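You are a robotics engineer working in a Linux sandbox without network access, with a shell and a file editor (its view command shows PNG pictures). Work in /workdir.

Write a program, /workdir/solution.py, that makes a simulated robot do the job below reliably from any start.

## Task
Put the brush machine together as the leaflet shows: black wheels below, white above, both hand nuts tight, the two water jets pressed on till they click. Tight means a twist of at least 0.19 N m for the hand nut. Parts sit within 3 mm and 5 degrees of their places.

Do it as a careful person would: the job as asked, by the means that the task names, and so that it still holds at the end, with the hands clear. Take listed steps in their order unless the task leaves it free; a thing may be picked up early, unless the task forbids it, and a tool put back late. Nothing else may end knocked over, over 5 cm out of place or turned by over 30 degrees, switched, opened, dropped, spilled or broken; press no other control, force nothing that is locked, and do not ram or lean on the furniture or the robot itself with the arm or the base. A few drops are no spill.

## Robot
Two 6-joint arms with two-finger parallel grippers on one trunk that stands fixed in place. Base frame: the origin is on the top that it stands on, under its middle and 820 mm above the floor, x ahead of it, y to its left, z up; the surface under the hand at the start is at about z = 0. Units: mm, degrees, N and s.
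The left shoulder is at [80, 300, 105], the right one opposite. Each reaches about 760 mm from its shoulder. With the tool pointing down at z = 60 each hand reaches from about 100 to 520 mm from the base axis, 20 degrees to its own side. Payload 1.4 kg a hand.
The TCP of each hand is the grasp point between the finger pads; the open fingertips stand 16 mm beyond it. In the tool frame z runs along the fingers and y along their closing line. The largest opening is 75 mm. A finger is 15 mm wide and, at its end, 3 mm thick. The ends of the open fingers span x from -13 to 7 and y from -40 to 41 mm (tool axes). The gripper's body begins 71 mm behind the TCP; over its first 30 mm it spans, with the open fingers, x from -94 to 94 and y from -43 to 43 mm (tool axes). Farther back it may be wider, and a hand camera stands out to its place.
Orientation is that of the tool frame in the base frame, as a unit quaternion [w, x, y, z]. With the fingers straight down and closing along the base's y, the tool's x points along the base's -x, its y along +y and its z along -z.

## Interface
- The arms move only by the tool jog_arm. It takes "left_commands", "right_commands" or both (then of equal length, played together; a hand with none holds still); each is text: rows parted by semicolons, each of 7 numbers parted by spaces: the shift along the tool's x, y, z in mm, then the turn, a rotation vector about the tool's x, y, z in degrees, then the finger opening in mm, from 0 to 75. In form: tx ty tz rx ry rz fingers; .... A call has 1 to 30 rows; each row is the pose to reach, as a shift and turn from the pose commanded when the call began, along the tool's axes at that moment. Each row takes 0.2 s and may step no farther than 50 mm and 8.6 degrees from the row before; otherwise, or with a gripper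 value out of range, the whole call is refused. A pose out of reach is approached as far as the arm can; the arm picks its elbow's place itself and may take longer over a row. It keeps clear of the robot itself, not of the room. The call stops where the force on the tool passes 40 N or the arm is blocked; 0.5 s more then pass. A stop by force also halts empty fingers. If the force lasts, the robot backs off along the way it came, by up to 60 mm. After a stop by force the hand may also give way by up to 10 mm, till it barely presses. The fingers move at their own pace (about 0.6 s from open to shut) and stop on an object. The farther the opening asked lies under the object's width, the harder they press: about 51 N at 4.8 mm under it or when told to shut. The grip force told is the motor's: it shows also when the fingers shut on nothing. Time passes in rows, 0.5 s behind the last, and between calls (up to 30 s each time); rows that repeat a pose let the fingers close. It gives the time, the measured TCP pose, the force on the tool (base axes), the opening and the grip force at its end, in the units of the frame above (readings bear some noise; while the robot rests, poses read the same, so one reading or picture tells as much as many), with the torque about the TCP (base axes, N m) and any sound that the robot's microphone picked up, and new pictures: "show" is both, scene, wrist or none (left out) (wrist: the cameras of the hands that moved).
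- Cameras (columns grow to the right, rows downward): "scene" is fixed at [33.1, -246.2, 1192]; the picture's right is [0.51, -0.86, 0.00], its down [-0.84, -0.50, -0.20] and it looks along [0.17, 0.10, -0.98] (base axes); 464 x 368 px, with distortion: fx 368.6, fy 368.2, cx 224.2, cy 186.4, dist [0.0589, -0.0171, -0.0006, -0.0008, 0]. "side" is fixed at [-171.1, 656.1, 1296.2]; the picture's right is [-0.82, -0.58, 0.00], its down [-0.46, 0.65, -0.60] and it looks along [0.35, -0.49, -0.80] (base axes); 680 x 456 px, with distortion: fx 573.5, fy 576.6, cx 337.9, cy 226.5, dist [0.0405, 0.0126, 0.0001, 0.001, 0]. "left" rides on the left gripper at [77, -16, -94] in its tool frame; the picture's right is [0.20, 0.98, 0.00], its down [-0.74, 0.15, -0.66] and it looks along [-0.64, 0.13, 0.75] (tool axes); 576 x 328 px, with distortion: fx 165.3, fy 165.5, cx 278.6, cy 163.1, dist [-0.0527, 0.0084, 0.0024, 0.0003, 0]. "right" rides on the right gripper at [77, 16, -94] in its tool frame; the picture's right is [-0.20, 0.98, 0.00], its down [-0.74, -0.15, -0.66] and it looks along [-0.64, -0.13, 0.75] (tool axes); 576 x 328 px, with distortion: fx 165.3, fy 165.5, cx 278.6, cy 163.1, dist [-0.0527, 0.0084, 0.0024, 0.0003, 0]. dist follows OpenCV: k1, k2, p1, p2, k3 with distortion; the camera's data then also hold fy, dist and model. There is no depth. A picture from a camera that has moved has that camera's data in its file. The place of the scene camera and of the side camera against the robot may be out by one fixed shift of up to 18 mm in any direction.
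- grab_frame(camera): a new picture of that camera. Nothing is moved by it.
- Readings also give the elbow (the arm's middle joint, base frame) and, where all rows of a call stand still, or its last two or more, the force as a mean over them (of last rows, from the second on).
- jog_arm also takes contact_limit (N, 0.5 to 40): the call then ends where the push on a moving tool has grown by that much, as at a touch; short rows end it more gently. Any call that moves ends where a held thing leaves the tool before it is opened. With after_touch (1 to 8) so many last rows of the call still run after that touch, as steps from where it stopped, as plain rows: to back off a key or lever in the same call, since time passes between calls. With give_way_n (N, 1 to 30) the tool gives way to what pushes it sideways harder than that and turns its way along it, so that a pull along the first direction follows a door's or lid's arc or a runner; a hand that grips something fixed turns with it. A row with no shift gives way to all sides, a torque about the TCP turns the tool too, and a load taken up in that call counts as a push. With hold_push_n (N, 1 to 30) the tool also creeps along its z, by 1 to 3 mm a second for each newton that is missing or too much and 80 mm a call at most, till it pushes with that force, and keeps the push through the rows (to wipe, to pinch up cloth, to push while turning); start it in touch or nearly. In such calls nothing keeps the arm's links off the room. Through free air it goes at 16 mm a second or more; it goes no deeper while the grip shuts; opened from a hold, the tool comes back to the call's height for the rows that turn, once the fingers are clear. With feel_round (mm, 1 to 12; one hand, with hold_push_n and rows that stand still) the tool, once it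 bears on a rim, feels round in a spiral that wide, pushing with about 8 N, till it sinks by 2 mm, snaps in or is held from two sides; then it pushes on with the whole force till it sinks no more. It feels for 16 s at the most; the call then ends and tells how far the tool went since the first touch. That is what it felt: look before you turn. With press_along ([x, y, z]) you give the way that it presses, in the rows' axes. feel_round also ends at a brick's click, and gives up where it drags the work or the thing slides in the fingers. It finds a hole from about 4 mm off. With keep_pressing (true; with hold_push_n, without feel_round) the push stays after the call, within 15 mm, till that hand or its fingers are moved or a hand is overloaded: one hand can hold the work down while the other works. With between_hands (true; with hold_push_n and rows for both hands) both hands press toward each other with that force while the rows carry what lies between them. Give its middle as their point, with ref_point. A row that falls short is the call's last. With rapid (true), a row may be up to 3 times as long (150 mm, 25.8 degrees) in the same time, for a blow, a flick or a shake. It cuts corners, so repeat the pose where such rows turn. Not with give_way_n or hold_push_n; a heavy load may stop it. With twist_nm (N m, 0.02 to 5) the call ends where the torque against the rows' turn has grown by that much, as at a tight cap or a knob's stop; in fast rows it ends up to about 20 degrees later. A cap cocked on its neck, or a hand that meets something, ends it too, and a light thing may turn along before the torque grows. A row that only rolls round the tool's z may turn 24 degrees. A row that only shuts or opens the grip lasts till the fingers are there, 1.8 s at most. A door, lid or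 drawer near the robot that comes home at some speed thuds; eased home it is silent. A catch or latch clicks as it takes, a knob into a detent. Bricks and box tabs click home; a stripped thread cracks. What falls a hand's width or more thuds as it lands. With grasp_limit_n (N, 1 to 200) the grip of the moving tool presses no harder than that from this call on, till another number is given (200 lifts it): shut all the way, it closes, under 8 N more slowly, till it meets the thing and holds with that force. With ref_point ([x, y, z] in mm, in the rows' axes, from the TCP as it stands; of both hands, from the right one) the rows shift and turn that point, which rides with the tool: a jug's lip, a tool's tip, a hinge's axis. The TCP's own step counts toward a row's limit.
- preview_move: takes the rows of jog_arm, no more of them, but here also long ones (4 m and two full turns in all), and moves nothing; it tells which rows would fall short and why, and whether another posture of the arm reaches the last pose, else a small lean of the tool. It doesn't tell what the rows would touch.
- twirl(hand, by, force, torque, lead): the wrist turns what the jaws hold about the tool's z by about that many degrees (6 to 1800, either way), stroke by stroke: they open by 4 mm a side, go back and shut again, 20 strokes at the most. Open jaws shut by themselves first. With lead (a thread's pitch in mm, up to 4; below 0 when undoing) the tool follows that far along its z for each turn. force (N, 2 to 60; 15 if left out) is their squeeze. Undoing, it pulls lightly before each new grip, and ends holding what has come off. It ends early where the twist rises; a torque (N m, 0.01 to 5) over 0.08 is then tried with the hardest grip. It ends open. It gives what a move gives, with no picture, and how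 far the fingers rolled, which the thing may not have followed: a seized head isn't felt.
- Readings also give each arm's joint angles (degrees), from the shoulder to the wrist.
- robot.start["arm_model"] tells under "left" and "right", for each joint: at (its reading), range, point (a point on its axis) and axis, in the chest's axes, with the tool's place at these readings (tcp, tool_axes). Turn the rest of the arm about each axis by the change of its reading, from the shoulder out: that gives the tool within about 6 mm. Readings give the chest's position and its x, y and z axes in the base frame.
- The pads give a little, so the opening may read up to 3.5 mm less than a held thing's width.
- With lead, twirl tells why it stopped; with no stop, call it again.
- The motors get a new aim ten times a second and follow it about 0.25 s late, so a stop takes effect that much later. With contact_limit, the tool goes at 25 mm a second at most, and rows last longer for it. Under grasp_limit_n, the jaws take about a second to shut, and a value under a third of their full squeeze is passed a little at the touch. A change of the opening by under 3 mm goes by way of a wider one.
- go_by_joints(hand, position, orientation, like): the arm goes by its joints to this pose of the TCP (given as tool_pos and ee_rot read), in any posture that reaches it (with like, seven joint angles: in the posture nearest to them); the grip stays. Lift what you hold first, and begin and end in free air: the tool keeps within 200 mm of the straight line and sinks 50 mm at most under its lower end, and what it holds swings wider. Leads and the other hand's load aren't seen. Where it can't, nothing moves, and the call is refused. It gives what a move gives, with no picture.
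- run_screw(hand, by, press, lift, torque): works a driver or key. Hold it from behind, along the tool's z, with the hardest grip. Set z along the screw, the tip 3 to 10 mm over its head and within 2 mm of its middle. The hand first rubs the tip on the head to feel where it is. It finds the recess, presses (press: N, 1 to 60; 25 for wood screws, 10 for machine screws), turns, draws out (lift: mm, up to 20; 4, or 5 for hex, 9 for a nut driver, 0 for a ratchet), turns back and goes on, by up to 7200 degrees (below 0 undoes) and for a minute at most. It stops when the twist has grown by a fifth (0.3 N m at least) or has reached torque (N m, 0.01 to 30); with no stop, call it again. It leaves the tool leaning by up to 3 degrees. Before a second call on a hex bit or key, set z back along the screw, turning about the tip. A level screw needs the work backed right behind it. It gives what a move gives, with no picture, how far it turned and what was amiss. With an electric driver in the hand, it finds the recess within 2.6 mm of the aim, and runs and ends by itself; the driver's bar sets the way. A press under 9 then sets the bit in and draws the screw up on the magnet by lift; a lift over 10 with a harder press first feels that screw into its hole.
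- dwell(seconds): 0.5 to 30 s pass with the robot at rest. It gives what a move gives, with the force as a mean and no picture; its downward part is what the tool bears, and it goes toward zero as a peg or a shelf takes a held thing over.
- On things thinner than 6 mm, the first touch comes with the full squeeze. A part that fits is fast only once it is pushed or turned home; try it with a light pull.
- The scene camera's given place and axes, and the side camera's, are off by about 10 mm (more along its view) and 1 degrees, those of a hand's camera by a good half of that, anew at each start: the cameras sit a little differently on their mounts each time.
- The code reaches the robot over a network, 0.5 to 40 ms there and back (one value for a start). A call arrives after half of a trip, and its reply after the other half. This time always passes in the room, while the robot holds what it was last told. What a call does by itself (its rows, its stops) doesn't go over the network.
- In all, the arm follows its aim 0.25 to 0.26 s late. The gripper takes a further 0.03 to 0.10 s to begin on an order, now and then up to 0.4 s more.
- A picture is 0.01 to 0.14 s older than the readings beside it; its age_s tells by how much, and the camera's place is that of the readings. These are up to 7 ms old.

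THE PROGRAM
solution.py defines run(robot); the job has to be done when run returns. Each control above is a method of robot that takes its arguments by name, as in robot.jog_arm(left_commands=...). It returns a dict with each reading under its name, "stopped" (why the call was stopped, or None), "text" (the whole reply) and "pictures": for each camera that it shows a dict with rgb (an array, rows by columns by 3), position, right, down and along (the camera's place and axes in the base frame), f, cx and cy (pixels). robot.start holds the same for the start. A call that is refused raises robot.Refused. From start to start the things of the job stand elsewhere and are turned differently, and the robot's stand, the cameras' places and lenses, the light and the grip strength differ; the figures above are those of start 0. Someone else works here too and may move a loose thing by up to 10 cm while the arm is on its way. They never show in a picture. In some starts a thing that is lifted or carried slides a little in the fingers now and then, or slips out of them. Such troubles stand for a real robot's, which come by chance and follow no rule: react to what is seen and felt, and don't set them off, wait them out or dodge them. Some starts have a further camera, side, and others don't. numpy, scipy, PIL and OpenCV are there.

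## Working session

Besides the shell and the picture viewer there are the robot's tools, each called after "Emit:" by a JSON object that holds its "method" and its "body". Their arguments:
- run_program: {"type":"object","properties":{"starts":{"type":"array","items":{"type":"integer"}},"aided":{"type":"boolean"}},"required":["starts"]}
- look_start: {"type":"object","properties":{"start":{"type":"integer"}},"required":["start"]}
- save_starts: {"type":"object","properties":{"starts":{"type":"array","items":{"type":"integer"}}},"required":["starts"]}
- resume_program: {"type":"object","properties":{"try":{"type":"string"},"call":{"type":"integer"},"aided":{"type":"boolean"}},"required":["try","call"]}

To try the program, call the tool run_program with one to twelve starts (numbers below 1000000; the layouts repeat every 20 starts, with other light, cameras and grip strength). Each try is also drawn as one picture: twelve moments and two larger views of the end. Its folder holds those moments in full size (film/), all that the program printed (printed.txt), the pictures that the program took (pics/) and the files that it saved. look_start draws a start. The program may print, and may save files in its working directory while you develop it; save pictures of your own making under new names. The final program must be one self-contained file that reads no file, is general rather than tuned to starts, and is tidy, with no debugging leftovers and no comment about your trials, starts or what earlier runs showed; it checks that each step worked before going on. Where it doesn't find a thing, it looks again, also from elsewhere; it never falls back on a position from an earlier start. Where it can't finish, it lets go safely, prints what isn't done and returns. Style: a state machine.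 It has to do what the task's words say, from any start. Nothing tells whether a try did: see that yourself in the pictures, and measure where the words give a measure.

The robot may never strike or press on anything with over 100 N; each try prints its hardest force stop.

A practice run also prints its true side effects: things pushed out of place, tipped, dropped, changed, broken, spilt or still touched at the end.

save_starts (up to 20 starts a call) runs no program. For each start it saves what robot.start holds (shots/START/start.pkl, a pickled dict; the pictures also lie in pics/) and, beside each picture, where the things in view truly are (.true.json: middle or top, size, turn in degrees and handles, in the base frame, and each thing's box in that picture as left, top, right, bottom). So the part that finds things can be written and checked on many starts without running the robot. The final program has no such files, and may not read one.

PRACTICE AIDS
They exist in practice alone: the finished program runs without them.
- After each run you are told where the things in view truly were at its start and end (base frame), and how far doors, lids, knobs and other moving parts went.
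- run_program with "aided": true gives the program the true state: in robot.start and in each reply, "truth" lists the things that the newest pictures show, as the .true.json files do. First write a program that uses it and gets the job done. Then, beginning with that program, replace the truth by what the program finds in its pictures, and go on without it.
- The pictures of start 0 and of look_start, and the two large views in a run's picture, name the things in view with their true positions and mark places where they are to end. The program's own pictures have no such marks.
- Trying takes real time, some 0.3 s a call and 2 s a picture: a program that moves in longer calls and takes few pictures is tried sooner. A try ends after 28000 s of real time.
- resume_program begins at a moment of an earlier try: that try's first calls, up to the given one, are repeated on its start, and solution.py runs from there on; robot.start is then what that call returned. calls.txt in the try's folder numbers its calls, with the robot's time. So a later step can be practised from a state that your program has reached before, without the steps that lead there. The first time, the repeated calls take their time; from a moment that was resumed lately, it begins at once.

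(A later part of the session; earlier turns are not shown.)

```bash
cd /workdir && cat src/c_shapes.py src/d_belief.py
```

```text
# ---------------------------------------------------------------------------
# The machine, its parts and the hand. A part's origin is the middle of its underside, the
# machine's the middle of its deck; the machine's x points from its front to its back.
# ---------------------------------------------------------------------------

TABLE, BOARD = 0.0, 12.0
DECK_HEIGHT = 70.0
SHAFT_Y, COLLAR_TOP, THREAD_FOOT, SHAFT_TOP = 75.0, 20.0, 106.0, 131.0
THREAD_PITCH = 1.5
NIPPLE_X, NIPPLE_Y, NIPPLE_FOOT, NIPPLE_TOP = -76.0, 32.0, 8.0, 20.5
POST_X, POST_TOP = 74.0, 50.0
PAN_FLOOR, FENCE_TOP = 2.5, 12.5


def ring(radius, z, x=0.0, y=0.0, sides=32):
    angles = np.arange(sides) * 2 * np.pi / sides
    return np.c_[x + radius * np.cos(angles), y + radius * np.sin(angles), np.full(sides, float(z))]


def lathe(*profile, **where):
    """Points of a body of revolution through the (radius, z) pairs."""
    return np.vstack([ring(radius, z, **where) for radius, z in profile])


def both(size, points=2):
    return np.linspace(-size, size, points)


def line(points, contrast, weight=1.0):
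    """An outline that hides nothing."""
    return Body(points, contrast, weight, solid=False)


def machine_shape():
    bodies = [Body(grid(both(79.8, 8), both(132.7, 12), (-60.2, -7)), "teal", rounding=7)]
    for side in (1, -1):
        shaft, nipple = {"y": side * SHAFT_Y}, {"x": NIPPLE_X, "y": side * NIPPLE_Y}
        bodies += [
            Body(lathe((11.9, 0), (11.9, COLLAR_TOP - 1), (10.9, COLLAR_TOP), **shaft), "any", 0.5),
            Body(lathe((5.8, COLLAR_TOP), (5.8, THREAD_FOOT), **shaft), "any", 0.5),
            Body(lathe((4.4, THREAD_FOOT), (4.4, SHAFT_TOP - 1), (3.4, SHAFT_TOP), **shaft), "any"),
            Body(lathe((8.5, 0), (8.5, NIPPLE_FOOT), sides=6, **nipple), "orange", 1.5),
            Body(lathe((3.6, NIPPLE_FOOT), (3.6, NIPPLE_TOP - 0.8), (2.8, NIPPLE_TOP), **nipple), "orange", 1.5),
            Body(grid(POST_X + both(7.7), (side * 107.3, side * 124.5), (0, POST_TOP)), "any"),
        ]
    return bodies


def pan_shape():
    bodies = [line(grid(both(54.7), both(121.4, 13), (0, 17)), "any"),
              line(grid(both(52.3), both(119, 13), (17,)), "dark", 0.7),
              line(grid(both(43.3), both(25), (FENCE_TOP,)), "light", 0.7),
              Body(grid(both(54), both(121), (0, PAN_FLOOR - 0.5)))]
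    for side in (1, -1):
        bodies += [line(ring(11.5, PAN_FLOOR, y=side * SHAFT_Y), "any", 1.5),
                   Body(grid((side * 41, side * 42.8), both(24.5), (0, FENCE_TOP - 0.5))),
                   Body(grid(both(42.8), (side * 23, side * 24.5), (0, FENCE_TOP - 0.5))),
                   Body(grid((side * 52.7, side * 54.7), both(121.4), (0, 17))),
                   Body(grid(both(54.7), (side * 119.4, side * 121.4), (0, 17)))]
    return bodies


def wheel_shape(contrast):
    return [Body(lathe((37.9, 1.7), (37.9, 22.8)), contrast, 0.7), Body(lathe((18, 22.8), (18, 33.9))),
            line(ring(18, 34), "light"), line(ring(6.3, 34), "dark", 2)]


def nut_shape():
    bodies = [Body(lathe((17, 8.6), (17, 22.4), sides=12), "blue", 1.5)]
    for x, y, _ in ring(1, 0, sides=6):
        lobe = lathe((6.5, 8.6), (6.5, 22.4), x=13 * x, y=13 * y, sides=16)
        root = lathe((10, 8.6), (10, 22.4), x=4 * x, y=4 * y, sides=16)
        bodies.append(Body(np.vstack([lobe, root]), "blue", 1.5))
    return bodies + [Body(lathe((9, 0), (9, 8.6), sides=12))]


def finger_shape(side):
    """A finger in tool axes, with its pad in the plane y = 0."""
    tip = [(3.6, 0, 15.2), (3.6, 2.3, 15.2), (1.1, 0, 16), (1.1, 1.8, 16), (-8.6, 0, 15.8), (-8.6, 1.8, 15.8)]
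    kink = [(3.6, 0.9, -10.4), (3.6, 6.6, -10.4), (-29.3, 0, -10.4), (-19.6, 4, -10.4)]
    root = [(3.6, 4.5, -50), (3.6, 23.1, -50), (-60, 0, -49.2), (-60, 8, -49.2)]
    carriage = [(4, 4, -72), (4, 24, -72), (-80, 0, -72), (-80, 24, -72)]
    return [Body(np.multiply(points, (1, side, 1)), contrast, weight)
            for points, contrast, weight in ((tip + kink, "dark", 2), (kink + root, "dark", 1), (root + carriage, None, 1))]


FINGERS = {side: finger_shape(side) for side in (1, -1)}
FULL_OPENING = 75.0
PALM = [Body(grid((-90, 5), both(45), (-100, -65))), Body(lathe((35, -100), (35, -200), x=-44, sides=12))]
HEEL, TOE = np.array([6.0, 0, 16]), np.array([-11.0, 0, 16])     # the fingertip's corners; the heel is on the camera's side


class Kind:
    """What a sort of thing looks like, and how it is held.

    colour: hues and tolerances as in View.tint, to be found at the probes.
    symmetry: the turn after which it looks the same, 0 if it is round.
    width, grip_level, pitches: the fingers close across its y, their tips this far above its underside.
    """

    def __init__(self, name, shape, colour, probes, symmetry=0, count=2, width=0, grip_level=0,
                 pitches=(32, 38, 44), weight=0.4):
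        self.name, self.shape, self.colour, self.probes = name, shape, colour, probes
        self.symmetry, self.count = symmetry, count
        self.width, self.grip_level, self.pitches, self.weight = width, grip_level, pitches, weight
        self.opening = np.clip(width + 16, 34, FULL_OPENING)
        self.solids = [body for body in shape if body.solid]
        self.points = np.vstack([body.filling(14) for body in self.solids])
        self.height = self.points[:, 2].max()
        self.reach = np.linalg.norm(self.points[:, :2], axis=1).max()
        self.surroundings = ring(1, self.points[:, 2].min(), sides=8) * np.r_[1.5 * self.points[:, :2].max(0) + 10, 1]


WHEEL_PROBES = np.vstack([ring(13, 34, sides=5), ring(29, 23, sides=8)])
MACHINE = Kind("machine base", machine_shape(), ((-0.17, 0.01, 0.45), (0.1, 0.07, 0.3)),
               grid(both(65, 3), both(120, 4), (0,)), symmetry=180, count=1)
PAN = Kind("splash pan", pan_shape(), ((0.01, 0.03, 0.45), (0.04, 0.04, 0.2)),
           grid(both(38, 3), (-105, -45, 45, 105), (2,)), symmetry=180, count=1, width=51, grip_level=3, weight=3)
SOLE = Kind("sole brush", [Body(grid(both(37.5), both(20.3), (1.5, 18.5)), "yellow", rounding=1.5),
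                           Body(grid(both(36.7), both(18.7), (10, 36)), "red", 0.5)],
            ((0.37, 0.05, 0.36), (0.16, 0.07, 0.22)), grid(both(28, 4), both(11), (36,)),
            symmetry=180, count=1, width=44, grip_level=9, pitches=(25, 32, 38))
JET = Kind("water jet", [Body(lathe((8.3, 0), (8.7, 18.7), (3.9, 30)), "orange", 1.5)],
           ((0.28, 0.22, 0.52), (0.12, 0.1, 0.28)), grid((0,), (0,), (6, 11, 16, 21)),
           width=18, grip_level=3, pitches=(22, 28, 34))
BLACK_WHEEL = Kind("black wheel", wheel_shape("dark"), ((0, 0.01, 0.22), (0.06, 0.06, 0.12)), WHEEL_PROBES,
                   width=36, grip_level=24, weight=0.6)
WHITE_WHEEL = Kind("white wheel", wheel_shape("any"), ((0.01, 0.015, 0.85), (0.035, 0.035, 0.25)), WHEEL_PROBES,
                   width=36, grip_level=24, weight=0.6)
SPACER = Kind("spacer ring", [Body(lathe((12.9, 0.7), (12.9, 13.3)), "red", 1.5, 0.7), line(ring(7.8, 14), "dark", 0.5)],
              ((0.39, 0.06, 0.52), (0.17, 0.07, 0.28)), ring(11, 14, sides=8), width=28, grip_level=2)
DISC = Kind("clamp disc", [Body(lathe((23, 0), (23, 9))), line(ring(23, 9), "any"), line(ring(7.4, 9), "any", 0.5)],
            ((0.005, 0.01, 0.68), (0.025, 0.025, 0.28)), ring(15, 9, sides=8), width=46, grip_level=1)
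NUT = Kind("hand nut", nut_shape(), ((-0.15, -0.21, 0.53), (0.09, 0.1, 0.28)), ring(11, 22, sides=8),
           symmetry=60, width=35, grip_level=4, pitches=(40, 36, 44))
GUARD = Kind("splash guard", [Body(grid(both(1.5), both(120, 13), (103.4, 115)), "dark"),
                              Body(grid(both(1.5), both(120, 13), (0, 103.4)), "blue")],
             ((-0.08, -0.03, 0.58), (0.055, 0.05, 0.25)), grid((0,), both(100, 6), (45, 85)),
             symmetry=180, count=1, width=6, grip_level=101, pitches=(-37,), weight=1)
PARTS = (PAN, SOLE, JET, BLACK_WHEEL, SPACER, WHITE_WHEEL, DISC, NUT, GUARD)


# ---------------------------------------------------------------------------
# Belief: one Kalman filter over the arms' errors and the places of cameras and things
# ---------------------------------------------------------------------------


class Belief:
    def __init__(self):
        self.covariance = np.zeros((0, 0))
        self.members = []

    def enrol(self, member, sigmas):
        self.members.append(member)
        self.covariance = block_diag(self.covariance, spread(*sigmas))
        return slice(len(self.covariance) - len(sigmas), len(self.covariance))

    def blank(self):
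        return np.zeros((6, len(self.covariance)))

    def carry(self, slot, rows, noise):
        """The slot's errors become these sums of the present errors, plus noise of this covariance."""
        change = np.eye(len(self.covariance))
        change[slot] = rows
        self.covariance = change @ self.covariance @ change.T
        self.covariance[slot, slot] += noise

    def expected(self, rows, noise):
        return rows @ self.covariance @ rows.T + noise

    def learn(self, rows, expected, found, left=None):
        """Take in that rows @ errors, expected within one covariance, was found with the other one left."""
        gain = np.linalg.solve(expected, rows @ self.covariance).T
        step = gain @ found
        for member in self.members:
            member.correct(step[member.slot])
        if left is not None:
            self.covariance -= gain @ (expected - left) @ gain.T
            self.covariance = (self.covariance + self.covariance.T) / 2


class Thing:
    """Something with a pose in its parent's axes: those of an arm's tool, the machine or, with none, the room."""

    def __init__(self, belief, kind, pose, sigmas, parent=None):
        self.belief, self.kind, self.pose, self.parent = belief, kind, pose, parent
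        self.slot = belief.enrol(self, sigmas)

    def correct(self, step):
        self.pose = nudged(self.pose, step)

    def place(self):
        return self.parent.place() @ self.pose if self.parent else self.pose

    def rows(self):
        """How the errors of the belief step this thing, in the room's axes."""
        rows = self.belief.blank()
        rows[:, self.slot] = np.eye(6)
        if self.parent:
            frame = self.parent.place()
            rows = step_axes(frame) @ rows + lever(frame[:3, :3] @ self.pose[:3, 3]) @ self.parent.rows()
        return rows

    def seen_from(self, other):
        """Its pose and rows in the other's axes."""
        mine, frame = self.place(), other.place()
        rows = self.rows() - lever(mine[:3, 3] - frame[:3, 3]) @ other.rows()
        return inverse(frame) @ mine, step_axes(frame).T @ rows

    def hand_to(self, parent):
        self.pose, rows = self.seen_from(parent) if parent else (self.place(), self.rows())
        self.parent = parent
        self.belief.carry(self.slot, rows, 0)

    def loosen(self, sigmas, axes=np.eye(4)):
        """It may have moved by about so much along and about the given axes, which are in the parent's."""
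        self.belief.covariance[self.slot, self.slot] += step_axes(axes) @ spread(*sigmas) @ step_axes(axes).T

    def restart(self, pose, sigmas, parent=None):
        self.pose, self.parent = pose, parent
        self.belief.carry(self.slot, 0, spread(*sigmas))
```

```bash
cd /workdir && cat src/e_arm.py
```

```text
# ---------------------------------------------------------------------------
# An arm: where it truly is, and how to move it in spite of its soft, sticky joints
# ---------------------------------------------------------------------------

FRICTION = np.array([0.45, 0.68, 0.9, 1.0, 0.68, 0.67])   # degrees that a moving joint trails its aim
STIFFNESS = np.array([80, 80, 80, 10, 10, 10])            # N m per radian
SWAY = np.repeat([1.5, -1.35, 1.2, -1.05, 0.9, -0.75, 0.6], 2)
ROW_MM, ROW_DEGREES, CALL_ROWS = 45.0, 7.5, 30
CAMERA_SPOT, CAMERA_ROOM = (77, 0, -94), 82.0             # the robot keeps its camera so far from its upper arm

# An arm's errors, as (mean, sigma): joint offsets, sag, the tool's seat, the stand, link lengths, gear play,
# and a drift for what these leave over, which fades as the arm moves on.
ARM_ERRORS = np.array(
    [(0, 0.4)] * 3 + [(0, 1.5)] * 2 + [(0, 4.0)]
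    + [(0.06, 0.06)] * 2 + [(0.35, 0.6)] * 2
    + [(3.8, 2.8), (0, 2.8), (-1.5, 2.8)] + [(0, 0.3)] * 3
    + [(0, 4.0)] * 3 + [(0, 0.8), (-1.1, 0.8), (0, 0.8)]
    + [(0, 0.5)] * 3
    + [(0.14, 0.08)] + [(0, 0.08)] * 3 + [(0.08, 0.08)] * 2
    + [(0, 0.7)] * 3 + [(0, 0.15)] * 3)


class Trouble(Exception):
    """A step did not go as it should."""


class Lost(Trouble):
    """A thing is not where it was thought to be."""

    def __init__(self, thing, words):
        super().__init__(f"the {thing.kind.name} {words}")
        self.thing = thing


class Chain:
    """The six turning joints of an arm, as the robot describes them."""

    def __init__(self, start, side):
        model = start["arm_model"][side]
        chest = from_axes(start["chest position"], start["chest axes"])
        self.turning = [n for n, (low, high) in enumerate(model["range"]) if high > low]
        self.rest, self.limits, points, axes = (np.array(model[key], float)[self.turning]
                                                for key in ("at", "range", "point", "axis"))
        self.points = apply(chest, points)
        self.axes = axes @ chest[:3, :3].T / np.linalg.norm(axes, axis=1, keepdims=True)
        self.tool = chest @ from_axes(model["tcp"], model["tool_axes"])

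    def frames(self, angles):
        """The tool's pose, and a point and the direction of each joint's axis."""
        turned, points, axes = np.eye(4), np.zeros((6, 3)), np.zeros((6, 3))
        for n, (point, axis, angle) in enumerate(zip(self.points, self.axes, angles - self.rest)):
            points[n], axes[n] = apply(turned, point), turned[:3, :3] @ axis
            joint = pose(turn=axis * angle)
            joint[:3, 3] = point - joint[:3, :3] @ point
            turned = turned @ joint
        return turned @ self.tool, points, axes

    def forward(self, angles):
        return self.frames(angles)[0]

    def jacobian(self, angles):
        tool, points, axes = self.frames(angles)
        return np.vstack([np.radians(np.cross(axes, tool[:3, 3] - points)).T, axes.T])

    def solve(self, goal, angles, model=None):
        """The angles, from these on, at which the model of the arm has the tool at the goal; or None."""
        weights = np.array([1, 1, 1, 3.5, 3.5, 3.5])
        for _ in range(25):
            miss = gap(goal, (model or self.forward)(angles)) * weights
            if norm(miss) < 0.03:
                return angles
            slope = self.jacobian(angles) * weights[:, None]
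            step = np.linalg.solve(slope.T @ slope + 0.005 * np.eye(6), slope.T @ miss)
            angles = angles + step * min(1, 25 / np.abs(step).max())
        return None

    def refined(self, angles, tool):
        """The joints' coarse readings, brought into line with the finer reading of the tool's pose."""
        weights = np.array([1, 1, 1, 1.5, 1.5, 1.5])
        slope = self.jacobian(angles) * weights[:, None]
        return angles + np.linalg.solve(slope.T @ slope + np.eye(6), slope.T @ (gap(tool, self.forward(angles)) * weights))

    def leeway(self, angles):
        """Degrees to the nearest joint limit, or to where the hand's camera would meet the upper arm."""
        if angles is None:
            return -90.0
        tool, points, _ = self.frames(angles)
        camera, upper = apply(tool, CAMERA_SPOT) - points[1], points[2] - points[1]
        apart = norm(camera - upper * np.clip(camera @ upper / (upper @ upper), 0, 1))
        return min((angles - self.limits[:, 0]).min(), (self.limits[:, 1] - angles).min(), (apart - CAMERA_ROOM) / 3)


class Arm:
    def __init__(self, robot, side, belief):
        self.robot, self.side, self.belief = robot, side, belief
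        self.chain = Chain(robot.start, side)
        self.stand = self.chain.points[0] * (1, 1, 0)
        self.rest_pose = leaning((330, 1.4 * self.stand[1], 230), 0, 35)
        self.errors = ARM_ERRORS[:, 0].copy()
        self.slot = belief.enrol(self, ARM_ERRORS[:, 1])
        self.droop = np.array([0, 0.12, 0.15, 0, 0, 0])
        self.heard, self.in_step = "", False
        self.opening, self.held, self.angles, self.aim = FULL_OPENING, None, self.chain.rest, self.chain.rest
        self.take_reading(robot.start)
        self.aim, self.commanded = self.angles, self.chain.forward(self.angles)
        self.stated_mount = inverse(self.commanded) @ View(robot.start["pictures"][side]).stated
        self.camera = Thing(belief, None, self.stated_mount, (5, 3, 5, 0.5, 0.5, 0.5), self)

    # Where it is

    def take_reading(self, reply):
        w, x, y, z = reply[f"{self.side}_ee_rot"]
        measured = pose(reply[f"{self.side}_tool_pos"], Rotation.from_quat([x, y, z, w]).as_rotvec(degrees=True))
        self.take_pose(measured, np.array(reply[f"{self.side}_joint angles"], float)[self.chain.turning])
        self.width = reply[f"{self.side}_grip_width"]
        self.heard += str(reply.get("heard") or "")
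        self.stopped = reply.get("stopped") or next((key for key in reply if "out of reach" in key), None)
        self.reply = reply

    def take_pose(self, measured, rough):
        angles = self.chain.refined(rough, measured)
        kept = np.exp(-(norm(angles - self.angles) + 0.3) / 12)
        drift = slice(self.slot.stop - 6, self.slot.stop)
        rows = self.belief.blank()
        rows[:, drift] = kept * np.eye(6)
        self.belief.carry(drift, rows, (1 - kept ** 2) * spread(*ARM_ERRORS[-6:, 1]))
        self.errors[-6:] *= kept
        self.angles = angles

    def error_slopes(self, angles, trailing):
        """The tool's pose with the joint offsets alone, and how each of the arm's errors steps it."""
        tool, points, axes = self.chain.frames(angles + self.errors[:6])
        joints = np.vstack([np.radians(np.cross(axes, tool[:3, 3] - points)).T, axes.T])
        masses = np.array([0, 1.4, 1.0, 0.45, 0, 0.7])
        centres = np.vstack([points[0], (points[1:3] + points[2:4]) / 2, points[4], points[4], points[5] + 45 * tool[:3, 2]])
        arms = np.triu(np.ones((6, 6)))[..., None] * (centres - points[:, None]) * masses[:, None]
        load = (np.cross(arms.sum(1), (0, 0, -0.0098)) * axes).sum(1)
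        links = np.diff(points[1:5], axis=0)
        lengths = np.vstack([links.T / np.linalg.norm(links, axis=1), np.zeros((3, 3))])
        return tool, np.hstack([joints, (joints * load)[:, 1:5], step_axes(tool), lever(tool[:3, 3] - self.stand),
                                lengths, joints * np.tanh(3 * trailing), np.eye(6)])

    def place(self, angles=None):
        """The tool's true pose as far as it is known: now, or at rest at other angles."""
        trailing = self.angles - self.aim - self.droop if angles is None else 0
        tool, slopes = self.error_slopes(self.angles if angles is None else angles, trailing)
        return nudged(tool, slopes[:, 6:] @ self.errors[6:])

    def rows(self):
        rows = self.belief.blank()
        rows[:, self.slot] = self.error_slopes(self.angles, self.angles - self.aim - self.droop)[1]
        return rows

    def correct(self, step):
        self.errors += step

    def bodies(self, width=None):
        """The hand as (shape, pose) pairs in tool axes."""
        width = self.width if width is None else width
        return [(FINGERS[side], pose((0, side * width / 2, 0))) for side in FINGERS] + [(PALM, pose())]

    # What it reaches

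    def bearing(self, position):
        return np.degrees(np.arctan2(*(position[:2] - self.stand[:2])[::-1]))

    def angles_for(self, goal, near=None):
        if near is None:
            bearing, (base, roll) = self.bearing(goal[:3, 3]), np.sign(self.chain.axes[[0, 5], 2])
            near = np.array([base * bearing, 25, 85, 50, 90, roll * np.clip(wrap(heading(goal) - bearing), -90, 90)])
        return self.chain.solve(goal, near, self.place)

    def eased(self, tool):
        """A nearby pose as it is, or leaning about the TCP as little as the arm's reach asks."""
        leans = sorted(grid(span(12, 3), span(12, 3)), key=norm)
        tools = (nudged(tool, (0, 0, 0, *lean, 0)) for lean in leans)
        return next((leant for leant in tools if self.chain.leeway(self.angles_for(leant, self.angles)) > 0), tool)

    def way(self, goals):
        """The angles that lead through these nearby poses."""
        path = [self.angles]
        for goal in goals:
            path.append(self.angles_for(goal, path[-1]))
            if self.chain.leeway(path[-1]) < min(-1, self.chain.leeway(self.angles)):
                raise Trouble(f"the {self.side} arm cannot reach")
        return path[1:]

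    # Moving

    def command(self, aims, opening=None, **options):
        """Send these joint aims, row by row. Tells whether all of them were played."""
        self.opening = self.opening if opening is None else opening
        targets, last = [], self.aim
        for aim in np.clip(aims, *self.chain.limits.T):
            way = gap(self.chain.forward(aim), self.chain.forward(last))
            count = int(max(norm(way[:3]) / ROW_MM, norm(way[3:]) / ROW_DEGREES) * 1.05) + 1
            targets += list(np.linspace(last, aim, count + 1)[1:])
            last = aim
        for first in range(0, len(targets), CALL_ROWS):
            batch = targets[first:first + CALL_ROWS]
            steps = [inverse(self.commanded) @ self.chain.forward(aim) for aim in batch]
            rows = "; ".join(" ".join(f"{value:.3f}" for value in (*step[:3, 3], *turn_of(step), self.opening))
                             for step in steps)
            self.take_reading(self.robot.jog_arm(**{f"{self.side}_commands": rows}, **options))
            self.aim = self.angles if self.stopped else batch[-1]
            self.commanded = self.chain.forward(self.aim)
            if self.stopped:
                self.in_step = False
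                return False
        return True

    def follow(self, path, opening=None, push=0.0, sway=False, **limits):
        """Move through these angles, leading each joint by its friction, by the load and by a downward push.

        Swaying at the end, ever less and the joints against each other, leaves each at rest on its aim.
        """
        lift = np.degrees(0.001) * ((self.held.kind.weight if self.held else 0) - push)
        aims, last, lead = [], self.angles, np.zeros(6)
        for angles in path:
            step, last = angles - last, angles
            lead = np.clip(lead + step / 0.15, -1, 1)
            jacobian = self.chain.jacobian(angles)
            rest = angles - self.droop + np.degrees(jacobian[2] * lift / STIFFNESS)
            aims.append(rest + FRICTION * lead)
        aims += aims[-1:] * (1 if np.abs(step).max() < 1.5 else 2)
        if sway:
            signs = min(grid(*[(1, -1)] * 6), key=lambda signs: norm(jacobian[:3] @ (signs * FRICTION)))
            aims += [rest + signs * FRICTION * share for share in (*SWAY, 0)]
        if not self.command(aims, opening, **limits) and not (limits and "torque" in self.stopped):
            raise Trouble(f"the {self.side} arm was stopped: {self.stopped}")

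    def move(self, goal, pace=25.0, **options):
        """Go straight to the goal, at about so many mm a row. Tells the angles aimed at."""
        start = self.place(self.angles)
        step = gap(goal, start)
        count = int(max(norm(step[:3]) / pace, norm(step[3:]) / 5)) + 1
        path = self.way(nudged(start, step * (n + 1) / count) for n in range(count))
        self.follow(path, **options)
        return path[-1]

    def settle(self, goal, within=1.0, tries=3):
        """Come to rest at the goal, in free air, and learn how far the joints hang off their aims there."""
        for _ in range(tries):
            self.synchronise()
            angles = self.move(goal, pace=8, sway=True)
            miss = self.angles - angles
            if np.abs(miss).max() > 1.5:
                self.in_step = False
            else:
                self.droop = np.clip(self.droop + miss * np.where(np.abs(miss) > 0.35, 0.8, 0.5), -FRICTION, FRICTION)
            if norm(gap(goal, self.place())[:3]) < within:
                break

    def fingers(self, opening):
        self.command([self.aim] * 2, opening)

    def synchronise(self):
        """Make certain, in free air and if there is any doubt, what pose the robot counts the next rows from."""
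        if self.in_step:
            return
        goal, like = self.chain.forward(self.angles), np.zeros(len(self.reply[f"{self.side}_joint angles"]))
        like[self.chain.turning] = self.angles
        x, y, z, w = Rotation.from_matrix(goal[:3, :3]).as_quat().tolist()
        self.aim, self.commanded, self.in_step = self.angles, goal, True
        self.take_reading(self.robot.go_by_joints(hand=self.side, position=goal[:3, 3].tolist(),
                                                  orientation=[w, x, y, z], like=like.tolist()))
```

```bash
cd /workdir && cat src/f_world.py
```

```text
# ---------------------------------------------------------------------------
# The bench: what is known to be on it, how to look at it and how to get about on it
# ---------------------------------------------------------------------------

FAR_EDGE = 550.0                                   # nothing is looked for or carried beyond this x
SHELF = (360.0, 600.0)                             # x and z beyond both of which the shelf hangs
POLE_RADIUS = 75.0                                 # the camera pole stands at the origin
SHAPE_DOUBT = spread(0.2, 0.2, 0.2, 0.15, 0.15, 0.15)
SEEN = 0.5                                         # share of an outline that has to be found
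CAMERA_BOX = grid(*[both(18)] * 3)
FINGER_POINTS = {side: np.vstack([body.filling(9) for body in FINGERS[side]]) for side in FINGERS}
PALM_POINTS = np.vstack([body.filling(16) for body in PALM])


def resting(kind, sideways, upward=0.3):
    """The sigmas of a thing that stands upright. The guard has some play in its clips."""
    turn = np.degrees(sideways / kind.reach) if kind.symmetry else 0.1
    return sideways, sideways, upward, 0.15, 1.5 if kind is GUARD else 0.15, turn


class Bench:
    def __init__(self, robot):
        self.robot, self.belief = robot, Belief()
        self.left, self.right = (Arm(robot, side, self.belief) for side in ("left", "right"))
        self.things, self.machine = [], None

    def of_kind(self, kind):
        return [thing for thing in self.things if thing.kind is kind]

    def add(self, kind, placed, sigmas):
        self.things.append(Thing(self.belief, kind, placed, sigmas))
        return self.things[-1]

    def other(self, arm):
        return self.left if arm is self.right else self.right

    # Looking

    def picture(self, arm):
        view = View(self.robot.grab_frame(camera=arm.side)["pictures"][arm.side])
        arm.take_pose(view.stated @ inverse(arm.stated_mount), arm.angles)
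        return view

    def hands_in_view(self, arm):
        """The arm's own fingers and palm, then those of the other, as (shape, pose) pairs in the camera's axes."""
        other = inverse(arm.camera.place()) @ self.other(arm).place()
        pairs = [(shape, inverse(arm.camera.pose) @ placed) for shape, placed in arm.bodies()]
        return pairs + [(shape, other @ placed) for shape, placed in self.other(arm).bodies() if other[2, 3] > 150]

    def setup(self, arm, things):
        """The things as (shape, pose) pairs in the camera's axes, their rows, and their covariance there."""
        poses, rows = zip(*(thing.seen_from(arm.camera) for thing in things))
        rows = np.vstack(rows)
        pairs = [(thing.kind.shape, placed) for thing, placed in zip(things, poses)]
        return pairs, rows, self.belief.expected(rows, block_diag(*[SHAPE_DOUBT] * len(things)))

    def align(self, arm, view, things, scene):
        """Bring the belief roughly onto the picture, moving the things as one."""
        pairs, rows, expected = self.setup(arm, things)
        back = inverse(pairs[0][1])
        edges = joined([edges._replace(points=apply(back @ placed, edges.points),
                                       outward=edges.outward @ (back @ placed)[:3, :3].T)
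                        for edges, (_, placed) in zip(outlines(view, pairs, scene, 5), pairs)])
        if len(edges.points) > 10:
            self.belief.learn(rows[:6], expected[:6, :6], best_step(view, edges, pairs[0][1], expected[:6, :6]))

    def measure(self, arm, view, things, scene):
        """Fit the things to the picture, and learn from those that are found. Gives each one's support."""
        support = {}
        while things:
            pairs, rows, expected = self.setup(arm, things)
            result = fit(view, pairs, expected, scene)
            support.update({thing: share for thing, share, count in zip(things, result.support, result.counts) if count > 8})
            missed = [n for n, thing in enumerate(things) if support.get(thing, 1) < 0.7 * SEEN]
            if not missed:
                self.belief.learn(rows, expected, result.steps, result.covariance)
                break
            scene = scene + [pairs[n] for n in missed]
            things = [thing for n, thing in enumerate(things) if n not in missed]
        return support

    def in_sight(self, arm, view):
        back = inverse(arm.camera.place())
        near = [(thing, apply(back @ thing.place(), thing.kind.points)) for thing in self.things]
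        return [thing for thing, points in near
                if (view.holds(view.pixels(points)) & (points[:, 2] > 20) & (points[:, 2] < 380)).any()]

    def around(self, arm, view, thing):
        """All else that the picture may show, as (shape, pose) pairs."""
        others = [other for other in self.in_sight(arm, view) if other is not thing]
        return self.hands_in_view(arm) + [(other.kind.shape, other.seen_from(arm.camera)[0]) for other in others]

    def retrace(self, arm, view, thing, sigmas, axes):
        """Follow the thing by about so much along the axes (as in Thing.loosen), if the picture shows it moved."""
        scene = self.around(arm, view, thing)
        pairs, rows, expected = self.setup(arm, [thing])
        (shape, placed), = pairs
        edges = outline(view, shape, placed, scene, 4)
        if len(edges.points) < 10:
            return False
        turned = step_axes(placed @ inverse(thing.pose) @ axes)
        wide = expected + turned @ spread(*sigmas) @ turned.T
        step = best_step(view, edges, placed, wide)
        stayed, moved = fit(view, pairs, expected, scene), fit(view, [(shape, nudged(placed, step))], wide, scene)
        if moved.support[0] < max(stayed.support[0] + 0.12, SEEN):
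            return False
        thing.loosen(sigmas, axes)
        self.belief.learn(rows, wide, step + moved.steps)
        return True

    def look(self, arm, lead=None, view=None):
        """Take a picture and learn from it. A leading thing is first searched for within its whole doubt."""
        view = view or self.picture(arm)
        for thing in self.in_sight(arm, view):
            if isinstance(thing.parent, Arm):
                self.retrace(arm, view, thing, (6, 0.1, 6, 0.1, 7, 0.1), np.eye(4))
        if lead:
            self.align(arm, view, [lead], self.around(arm, view, lead))
        return view, self.measure(arm, view, self.in_sight(arm, view), self.hands_in_view(arm))

    def calibrate_camera(self, arm):
        """Find where the camera sits on the hand, from the fingers at several openings."""
        fingers = [Thing(self.belief, Kind("finger", FINGERS[side], None, None), pose(), [0.1] * 6, arm) for side in FINGERS]
        for opening in (FULL_OPENING, 45, 20, FULL_OPENING):
            arm.fingers(opening)
            view = self.picture(arm)
            for finger, (_, placed) in zip(fingers, arm.bodies()):
                finger.restart(placed, [0.1] * 6, arm)
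            self.align(arm, view, fingers, self.hands_in_view(arm)[2:])
            support = self.measure(arm, view, fingers, self.hands_in_view(arm)[2:])
        if min(support.get(finger, 0) for finger in fingers) < SEEN:
            raise Trouble(f"the {arm.side} camera does not show its fingers")

    # Finding

    def free_spots(self, kind, centre, half, levels):
        """Places for the kind around the centre that no known thing takes up."""
        step = np.clip(kind.reach / 10, 2.5, 7)
        spots = grid(centre[0] + span(half, step), centre[1] + span(half, step), levels)
        spots = spots[(spots[:, 0] > 80) & (spots[:, 0] < FAR_EDGE + 10 - kind.points[:, :2].max(0).min())]
        for thing in self.things:
            local = np.abs(apply(inverse(thing.place()), spots)[:, :2])
            if thing.kind.symmetry == 180:
                outside = (local - thing.kind.points[:, :2].max(0)).max(1)
            else:
                outside = np.linalg.norm(local, axis=1) - thing.kind.reach
            spots = spots[(outside > 0.6 * kind.points[:, :2].max(0).min()) | isinstance(thing.parent, Arm)]
        return spots

    def sighting(self, arm, view, kind, spots):
        """The upright pose, on one of the spots, at which the arm's picture shows a thing of the kind; or None."""
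        camera, hands = arm.camera.place(), self.hands_in_view(arm)
        back = inverse(camera)
        scene = hands + [(thing.kind.shape, back @ thing.place()) for thing in self.in_sight(arm, view)]
        depth = apply(back, spots)[:, 2]
        spots = spots[(depth > 30) & (depth < 300) & view.holds(view.pixels(apply(back, spots)), -20)]
        if not len(spots):
            return None
        doubt = step_axes(back) @ spread(*resting(kind, 4, 2)) @ step_axes(back).T + spread(0, 0, 0, 0.5, 0.5, 0.5)
        best, best_support = None, SEEN
        for placed in itertools.islice(candidates(view, camera, kind, spots, view.uncovered(hands)), 4):
            result = fit(view, [(kind.shape, back @ placed)], doubt, scene, (3, 2, 1, 1))
            whole = outline(view, kind.shape, back @ placed, whole=True).weight.sum()
            support = result.support[0] * min(1, result.counts[0] / whole / 0.65)
            if support > best_support:
                found = camera @ nudged(back @ placed, result.steps)
                best, best_support = upright((*found[:2, 3], placed[2, 3]), yaw_of(found)), support
        return best

    def find(self, arm, view, kind, centre, half, levels=(BOARD,)):
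        """Look for one more thing of the kind in the arm's picture, around the centre."""
        placed = self.sighting(arm, view, kind, self.free_spots(kind, centre, half, levels))
        return None if placed is None else self.add(kind, placed, resting(kind, 5, 0.3 if len(levels) == 1 else 8))

    def find_on_guide(self, arm, view, step):
        """Look for the step's part on the machine, anywhere between its seat and the mouth of its guide."""
        frame = self.machine.place()
        spots = apply(frame, step.seat + grid(span(2, 2), span(2, 2), np.arange(0, step.mouth + 3, 2)))
        placed = self.sighting(arm, view, step.kind, spots)
        if placed is None:
            return None
        part = self.add(step.kind, placed, [1] * 6)
        part.restart(inverse(frame) @ placed, resting(step.kind, 1, 1.5), self.machine)
        return part

    def find_machine(self, view):
        """The machine's rough place from a camera that overlooks the bench."""
        spots = grid(np.arange(150, FAR_EDGE, 6), span(500, 6), (BOARD + DECK_HEIGHT,))
        for placed in candidates(view, view.stated, MACHINE, spots, view.uncovered([])):
            self.machine = self.machine or self.add(MACHINE, placed, [1] * 6)
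            self.machine.restart(placed, (15, 15, 0.3, 0.1, 0.1, 3))
            return True
        return False

    # Getting about

    def bulk(self, arm, width=None, laden=True):
        """Points all over the hand and what it holds, in tool axes."""
        width = arm.width if width is None else width
        points = [FINGER_POINTS[side] + (0, side * width / 2, 0) for side in FINGERS]
        points += [PALM_POINTS, apply(arm.camera.pose, CAMERA_BOX)]
        if arm.held and laden:
            points.append(apply(arm.held.pose, arm.held.kind.points))
        return np.vstack(points)

    def clearance(self, points, ignored=()):
        """The least distance from these points to the things on the bench, up to 30 mm."""
        least = 30.0
        for thing in self.things:
            if thing in ignored or isinstance(thing.parent, Arm):
                continue
            local = apply(inverse(thing.place()), points)
            low, high = thing.kind.points.min(0) - 37, thing.kind.points.max(0) + 37
            local = local[((local > low) & (local < high)).all(1)]
            for body in thing.kind.solids if len(local) else ():
                near = local[np.linalg.norm(local - body.centre, axis=1) < body.radius + least]
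                if len(near):
                    least = min(least, body.distance(near).min())
        return least

    def room(self, bulk, tool):
        """Clearance for travelling: from the things, the boards, the far edge, the shelf and the pole."""
        points = apply(tool, bulk)
        return min(self.clearance(points), points[:, 2].min() - BOARD, FAR_EDGE + 25 - points[:, 0].max(),
                   (SHELF - points[:, ::2]).max(1).min(), np.linalg.norm(points[:, :2], axis=1).min() - POLE_RADIUS)

    @staticmethod
    def raised(arm, angles, height, inward):
        """Angles for the tool above where these have it and drawn in, leaning out as far as its reach asks."""
        tool = arm.place(angles)
        outward = upright(yaw=arm.bearing(tool[:3, 3]))
        for lean, more in sorted(grid(range(0, 41, 8), (0, 30, 60, 100)), key=lambda way: way[0] + way[1] / 2):
            step = step_axes(outward) @ (-inward - more, 0, max(height - tool[2, 3], 0), 0, -lean, 0)
            via = arm.angles_for(nudged(tool, step), angles)
            if arm.chain.leeway(via) > 2:
                return via
        return None

    def travel(self, arm, goal, opening=None):
        """Take the hand through free air to the goal, rising over what is in the way."""
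        arm.synchronise()
        end = arm.angles_for(goal)
        if arm.chain.leeway(end) < 0:
            raise Trouble(f"the {arm.side} arm cannot reach")
        bulk = self.bulk(arm, max(arm.width, opening or 0))
        ends = [arm.place(), goal]
        rooms = [self.room(bulk, tool) for tool in ends]
        ways = grid(np.arange(min(tool[2, 3] for tool in ends), 430, 25), (0, 70, 140), (0, 50, 100))
        for height, inward, rise in sorted(ways[ways[:, 2] <= ways[:, 1]], key=lambda way: way @ (1, 2, 1)):
            vias = [self.raised(arm, arm.angles, min(ends[0][2, 3] + rise, height), 0), self.raised(arm, arm.angles, height, inward),
                    self.raised(arm, end, height, inward), self.raised(arm, end, min(goal[2, 3] + rise, height), 0)]
            vias = vias if rise else vias[1:3]
            if any(via is None for via in vias):
                continue
            path = [angles for first, last in itertools.pairwise([arm.angles, *vias, end])
                    for angles in np.linspace(first, last, int(np.abs(last - first).max() / 4) + 2)[1:]]
            if min(map(arm.chain.leeway, path)) < min(0, arm.chain.leeway(arm.angles)):
                continue
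            if all(self.room(bulk, tool) > min(20, *(room - 3 + norm(tool[:3, 3] - at[:3, 3]) / 6 for room, at in zip(rooms, ends)))
                   for tool in map(arm.place, path)):
                arm.follow(path, opening)
                return
        raise Trouble(f"no free way for the {arm.side} arm")

    def park(self, arm):
        if norm(gap(arm.rest_pose, arm.place())[:3]) > 25:
            self.travel(arm, arm.rest_pose)

    def view_from(self, arm, position, yaw, pitch, lead=None):
        """Look from there, with the hand as much higher as the things ask and leaning as much more as its reach does."""
        bulk = self.bulk(arm)
        tools = (leaning(np.add(position, (0, 0, rise)), yaw, more) for rise in range(0, 160, 20) for more in range(pitch, 65, 5))
        tool = next((tool for tool in tools if self.room(bulk, tool) > 15 and arm.chain.leeway(arm.angles_for(tool)) > 2), None)
        if tool is not None:
            self.travel(arm, tool)
        return self.look(arm, lead)
```

```bash
cd /workdir && cat src/g_plan.py src/h_hand.py
```

```text
# ---------------------------------------------------------------------------
# The leaflet, and the choice of arm and grasp for each of its steps
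# ---------------------------------------------------------------------------

# A step: the part's seat on the machine and, counted up from there, the height at which the part
# meets what guides it and the height down to which it goes without force.
Step = namedtuple("Step", "kind seat mouth end")
Plan = namedtuple("Plan", "part arm grasp direct")
RELAY_COST = 25
STOPOVERS = [(x, 222) for x in (-130, -90, -50, 10, 70)]     # in the machine's axes


def leaflet():
    steps = [Step(PAN, (0, 0, 0), SHAFT_TOP, 0), Step(SOLE, (0, 0, PAN_FLOOR), FENCE_TOP - PAN_FLOOR, 1.5)]
    steps += [Step(JET, (NIPPLE_X, side * NIPPLE_Y, NIPPLE_FOOT), NIPPLE_TOP - NIPPLE_FOOT, 4) for side in (1, -1)]
    level = COLLAR_TOP
    for kind, height in ((BLACK_WHEEL, 34), (SPACER, 14), (WHITE_WHEEL, 34), (DISC, 9), (NUT, 22)):
        steps += [Step(kind, (0, side * SHAFT_Y, level), SHAFT_TOP - level, 10 * (kind is NUT)) for side in (1, -1)]
        level += height
    return steps + [Step(GUARD, (POST_X, 0, 0), POST_TOP, 0)]


def lifting(kind, height):
    """The step that lifts a part. The guard also leans toward the robot as it rises, or the wrist could not follow."""
    return np.array([0, 0, height, 0, -np.clip(height / 6, 0, 9) * (kind is GUARD), 0])


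def hover_height(kind):
    """How far over their grasp the fingertips clear the part."""
    return kind.height - kind.grip_level + 16


class Planner:
    def __init__(self, bench):
        self.bench = bench

    def best_of(self, arm, tools, bulk, lift, ignored=()):
        """The cost and the best of the tool poses that is in reach, there and after the lift, and clear of things."""
        options = [(abs(wrap(heading(tool) - arm.bearing(tool[:3, 3]))) / 15, tool) for tool in tools]
        best = np.inf, None
        for cost, tool in sorted(options, key=lambda option: option[0]):
            if cost >= min(best[0], 8.5):
                break
            postures = [arm.angles_for(at) for at in (tool, nudged(tool, lift))]
            leeway = min(map(arm.chain.leeway, postures))
            if leeway > 2:
                room = self.bench.clearance(apply(tool, bulk), ignored)
                stretch = max(abs(angles[2] - 100) - 45 for angles in postures)
                cost += max(12 - room, 0) + 0.5 * max(12 - leeway, 0) + 0.6 * max(stretch, 0)
                if room > 1 and cost < best[0]:
                    best = cost, tool
        return best

    def grasp_for(self, arm, part, pitch):
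        """The cost and the tool's pose in the part's axes of the best way for this arm to take it."""
        kind, placed = part.kind, part.place()
        if kind is GUARD:
            grasps = [upright(yaw=yaw) @ leaning((-85, 0, kind.grip_level), 0, pitch) @ pose(-TOE) for yaw in (90, -90)]
        else:
            grasps = [upright(yaw=yaw) @ leaning((-3.5, 0, kind.grip_level), 0, pitch) @ pose(-HEEL)
                      for yaw in np.arange(0, 360, kind.symmetry or 15)]
        hand = self.bench.bulk(arm, kind.opening)
        cost, tool = self.best_of(arm, [placed @ grasp for grasp in grasps], hand[hand[:, 2] < -20] if part.parent else hand,
                                  lifting(kind, 45), [part])
        return cost, None if tool is None else inverse(placed) @ tool

    def landing_for(self, arm, kind, grasp, placed, rise):
        """The cost and the part's pose of the best way to put it, so grasped, in this place."""
        tools = [placed @ upright(yaw=yaw) @ grasp for yaw in np.arange(0, 360, kind.symmetry or 10)]
        hand = self.bench.bulk(arm, kind.opening, laden=False)
        cost, tool = self.best_of(arm, tools, hand[hand[:, 2] < -20], lifting(kind, rise))
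        return cost, None if tool is None else tool @ inverse(grasp)

    def seat_for(self, arm, step, grasp):
        return self.landing_for(arm, step.kind, grasp, self.bench.machine.place() @ pose(step.seat), step.mouth + 15)

    def stopover_for(self, arm, part, grasp):
        """A free place for the part, so grasped, on the bare table beside the machine, where both arms reach; or None."""
        bench, points = self.bench, part.kind.points
        spots = [upright((*apply(bench.machine.place(), (x, y, 0))[:2], TABLE), 90) for x, y in STOPOVERS]
        spots = [spot for spot in spots if bench.clearance(apply(spot, points), [part]) > 15]
        spots.sort(key=lambda spot: -bench.clearance(apply(spot, 1.5 * points), [part]))
        landings = (self.landing_for(arm, part.kind, grasp, spot, 40)[1] for spot in spots)
        return next((placed for placed in landings if placed is not None), None)

    def stroke_for(self, arm, step, grasp):
        """The first and the last yaw on the machine of the longest clockwise stroke with a nut so grasped."""
        bench, runs = self.bench, [[]]
        hand = bench.bulk(arm, NUT.width + 20, laden=False)
        for yaw in np.arange(130, -131, -5) - heading(grasp):
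            tool = bench.machine.place() @ upright(step.seat, yaw) @ grasp
            if (min(arm.chain.leeway(arm.angles_for(shifted(tool, z=rise))) for rise in (0, step.end + 2)) > 3
                    and bench.clearance(apply(tool, hand[hand[:, 2] < -20])) > 6):
                runs[-1].append(yaw)
            else:
                runs.append([])
        run = max(runs, key=len)
        if len(run) < 16:
            raise Trouble("there is no room to turn the hand nut")
        spare = max(len(run) - 25, 0) // 2
        return run[spare], run[-1 - spare]

    def plan(self, step, parts, relays):
        """Which of the parts to take for the step, with which arm and grasp, and whether that arm also mounts it.

        Else the part is first stood at a stopover, which is done less readily the more often it has been.
        """
        left, right = self.bench.left, self.bench.right
        plans, relay_cost = [], RELAY_COST * (1 + 2 * relays)
        for part, arm, (rank, pitch) in itertools.product(parts, (right, left), enumerate(step.kind.pitches)):
            cost, grasp = self.grasp_for(arm, part, pitch)
            if grasp is not None and (arm is right or step.kind not in (NUT, GUARD)):
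                cost += rank + 5 * (arm is left) + (0 if part.parent else self.seat_for(arm, step, grasp)[0])
                plans.append((cost, Plan(part, arm, grasp, True)))
        if min((cost for cost, _ in plans), default=np.inf) > relay_cost and step.kind is not GUARD:
            for part, arm, (rank, pitch) in itertools.product(parts, (left, right), enumerate((14, 22, 30, 6))):
                cost, grasp = self.grasp_for(arm, part, pitch)
                if grasp is not None and not part.parent and self.stopover_for(arm, part, grasp) is not None:
                    plans.append((relay_cost + cost + rank, Plan(part, arm, grasp, False)))
        cost, plan = min(plans, key=lambda option: option[0], default=(np.inf, None))
        if cost == np.inf:
            raise Lost(parts[0], "cannot be taken from where it seems to be")
        return plan
# ---------------------------------------------------------------------------
# A hand at work. A seat is a part's pose in the machine's axes; heights are counted up from it.
# ---------------------------------------------------------------------------

STAGE = 12.0                 # mm of one go toward a contact; the soft joints keep the push of so much small
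MOST_STROKES = 60
TIGHT = 0.55                 # N m as read, with the wrist's own friction


class Hand:
    def __init__(self, bench, arm):
        self.bench, self.arm = bench, arm
        self.watcher = None

    # Taking hold and letting go

    def holding(self, placed):
        """The tool's pose that has the held part at this one."""
        return placed @ inverse(self.arm.held.pose)

    def gripping(self):
        return self.arm.held is not None and self.arm.width > self.arm.held.kind.width / 3

    def grip(self, part, grasp):
        bench, arm, kind = self.bench, self.arm, part.kind
        hover = hover_height(kind)
        bench.travel(arm, self.above(part, grasp, hover + 6), kind.opening)
        arm.settle(self.above(part, grasp, hover), within=3, tries=2)
        part.loosen(resting(kind, 2, 0), part.pose)
        if bench.look(arm, part)[1].get(part, 0) < SEEN:
            raise Lost(part, "is not where it was")
        for height in np.linspace(hover, 2, int(hover / 20) + 2)[1:]:
            arm.move(self.above(part, grasp, height), pace=5)
            if gap(arm.place(), self.above(part, grasp, height))[2] > 7:
                raise Trouble(f"the fingers do not get down to the {kind.name}")
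        if bench.look(arm)[1].get(part, 1) < 0.5 * SEEN:
            raise Lost(part, "is not between the fingers")
        arm.settle(self.above(part, grasp, 0), within=1.3)
        arm.fingers(0)
        if not -5 < arm.width - kind.width < 4:
            raise Trouble(f"the fingers did not close on the {kind.name}")
        level = inverse(arm.place()) @ part.place() @ upright(yaw=heading(grasp))
        part.hand_to(arm)
        arm.held = part
        part.pose[1, 3] -= apply(part.pose, grasp[:3, 3])[1]
        part.loosen((1.0, 0.3, 0.3, 0.3, 0.7, 1.0 if kind.symmetry else 0), level)
        bench.look(arm)

    @staticmethod
    def above(part, grasp, height):
        """The tool's pose this far over the grasp, level even if the part is not."""
        tool = upright(yaw=yaw_of(part.place())) @ grasp
        tool[:3, 3] = apply(part.place(), grasp[:3, 3])
        return nudged(tool, lifting(part.kind, height))

    def raised(self, placed, height):
        """The tool's pose that has the held part this far over that one."""
        return self.holding(nudged(placed, lifting(self.arm.held.kind, height)))

    def lift(self):
        part = self.arm.held
        self.arm.move(self.raised(part.place(), 45 if part.kind is GUARD else 30), pace=8)

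    def check_hold(self):
        """See that the held part is still in the fingers, and how it sits there."""
        part = self.arm.held
        if self.gripping():
            part.loosen((0.5, 0.1, 0.5, 0.1, 0.5, 0.1))
            eyes = [self.watcher, self.arm] if self.watcher else [self.arm]
            support = [self.bench.look(eye)[1] for eye in eyes]
            if max(shares.get(part, 0) for shares in support) > 0.6 * SEEN:
                return support[-1]
        raise Trouble(f"the {part.kind.name} has slipped")

    def let_go(self):
        part = self.arm.held
        part.hand_to(None)
        self.arm.held = None
        self.arm.fingers(part.kind.opening)
        return part

    def draw_back(self, kind):
        """Take the open fingers up and back from a part."""
        arm = self.arm
        arm.move(arm.eased(nudged(arm.place(), lifting(kind, hover_height(kind) - 6))), pace=8)
        if kind is not GUARD:
            arm.move(arm.eased(shifted(arm.place(), *apply(upright(yaw=heading(arm.place())), (-30, 0, 8)))))

    def set_down(self, placed):
        arm, part = self.arm, self.arm.held
        self.bench.travel(arm, self.raised(placed, 45))
        self.check_hold()
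        arm.settle(self.raised(placed, 30 if part.kind is GUARD else 9), within=2, tries=2)
        arm.move(self.raised(placed, -2.5), pace=3)
        self.let_go()
        part.restart(upright((*part.pose[:2, 3], placed[2, 3]), yaw_of(part.pose)), resting(part.kind, 3, 2))
        self.draw_back(part.kind)

    # Fitting

    def over(self, seat, height):
        return self.holding(self.bench.machine.place() @ nudged(seat, lifting(self.arm.held.kind, height)))

    def height(self, seat):
        return (inverse(self.bench.machine.place() @ seat) @ self.arm.held.place())[2, 3]

    def line_up(self, seat, height):
        """Hold the part still at this height, in line with its seat as the camera sees it."""
        for _ in range(4):
            self.arm.settle(self.over(seat, height), within=0.8, tries=2)
            self.check_hold()
            miss = gap(self.over(seat, height) @ self.arm.held.pose, self.arm.held.place())
            if norm(miss[:2]) < 0.9 and abs(miss[2]) < 2.5:
                break

    def lower(self, seat, height, push=0.0):
        """Take the part toward this height, and tell how far above it it ends."""
        self.arm.move(self.over(seat, height), pace=3, push=push)
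        return self.height(seat) - height

    def stir(self, seat, radius):
        """Circle with the part, bearing down lightly, so that it finds its way."""
        centre, shares = self.over(seat, self.height(seat) - 0.5), np.arange(1, 25) / 24
        sizes = radius * np.minimum(np.minimum(3 * shares, 1), 6 * (1 - shares))
        circle = (shifted(centre, size * np.cos(angle), size * np.sin(angle)) for size, angle in zip(sizes, 6 * np.pi * shares))
        self.arm.follow(self.arm.way(circle), push=2 + radius)
        self.lower(seat, self.height(seat))

    def sink(self, seat, end):
        """Lower the part to this height, stage by stage, and stir it free where it catches."""
        radii = [2, 3.5, 2, 5, 3.5]
        while self.height(seat) > end + (2 if len(radii) > 3 else 3.5):
            if self.lower(seat, max(self.height(seat) - STAGE, end - 1)) > 3:
                self.lower(seat, self.height(seat))
                self.check_hold()
                if not radii:
                    raise Trouble(f"the {self.arm.held.kind.name} does not go down")
                if self.height(seat) > end + 2:
                    self.stir(seat, radii.pop(0))

    def withdraw(self, seat, height):
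        """Take the part back up to this height. Tells whether it came."""
        while self.height(seat) < height - 5:
            if self.lower(seat, min(self.height(seat) + STAGE, height)) < -5:
                self.lower(seat, self.height(seat))
                return False
        return True

    def press(self, seat):
        """Press a jet on till it clicks. One that made no sound has to stand a light pull."""
        for push in (7, 11, 15, 20, 26):
            if "snap" not in self.arm.heard:
                self.lower(seat, self.height(seat) - 1, push)
        self.lower(seat, self.height(seat) + 0.5)
        if "snap" not in self.arm.heard:
            self.check_hold()
            if self.height(seat) > 2 or self.lower(seat, 1, push=-5) > 1.5:
                raise Trouble("the water jet does not click on")
            self.lower(seat, self.height(seat) - 0.5)

    # Screwing. The nut counts as a part of the machine, and the hand goes by the shaft.

    def twist(self):
        """The torque against a clockwise turn."""
        return self.arm.reply[f"{self.arm.side}_wrist_torque"][2]

    def swing(self, nut, grasp, first, last, pace, sink=0.0, **options):
        """Turn the hand about the shaft, from the first yaw on the machine to the last."""
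        yaws = np.linspace(first, last, int(np.ceil(abs(last - first) / pace)) + 1)[1:]
        centre = nut.pose[:3, 3] - (0, 0, sink)
        self.arm.follow(self.arm.way(self.bench.machine.place() @ upright(centre, yaw) @ grasp for yaw in yaws), **options)

    def hand_yaw(self, grasp):
        return yaw_of(inverse(self.bench.machine.place()) @ self.arm.place() @ inverse(grasp))

    def screw(self, step, first, last):
        """Turn the held nut down, stroke by stroke, till it is tight. The fingers end open."""
        bench, arm, nut = self.bench, self.arm, self.arm.held
        grasp, heights = inverse(nut.pose), []
        yaw = first + wrap(self.hand_yaw(grasp) - first)
        nut.restart(upright(np.add(step.seat, (0, 0, self.height(pose(step.seat)))), yaw), resting(NUT, 0.3, 1), bench.machine)
        arm.held = None
        for _ in range(MOST_STROKES):
            heights.append(nut.pose[2, 3] - step.seat[2])
            if heights[-1] < -4 or (len(heights) > 16 and heights[-16] - heights[-1] < 1):
                break
            self.swing(nut, grasp, yaw, min(last, yaw - 1), 7 if heights[-1] > 2 else 3.5, 0.5, push=3.5, twist_nm=0.7 * TIGHT)
            tight = arm.stopped and wrap(self.hand_yaw(grasp) - last) > 12 and self.tighten(nut, grasp)
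            turned = wrap(self.hand_yaw(grasp) - yaw)
            yaw += turned
            self.swing(nut, grasp, yaw, yaw - 0.1, 7)
            arm.fingers(NUT.opening + 4)
            nut.pose = upright(nut.pose[:3, 3] + (0, 0, turned / 360 * THREAD_PITCH), yaw)
            nut.loosen((0, 0, 0.5, 0, 0, 5))
            if tight:
                return
            arm.synchronise()
            next_grip = min(yaw + NUT.symmetry * ((first + 16 - yaw) // NUT.symmetry), first)
            self.swing(nut, grasp, yaw, next_grip + 0.1, 7)
            yaw = next_grip
            bench.look(arm, nut)
            arm.fingers(0)
            if not -5 < arm.width - NUT.width < 5:
                raise Lost(nut, "is not on its shaft")
        raise Trouble("the hand nut does not run down its thread")

    def tighten(self, nut, grasp):
        """Turn on in small steps, reading the twist at rest. Tells whether the nut stands the full twist."""
        yaws = self.hand_yaw(grasp) - np.arange(0, 16, 1.5)
        for start, end in itertools.pairwise(yaws):
            self.swing(nut, grasp, start, end, 2, push=1)
            if self.twist() > TIGHT:
                return True
        return False
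```

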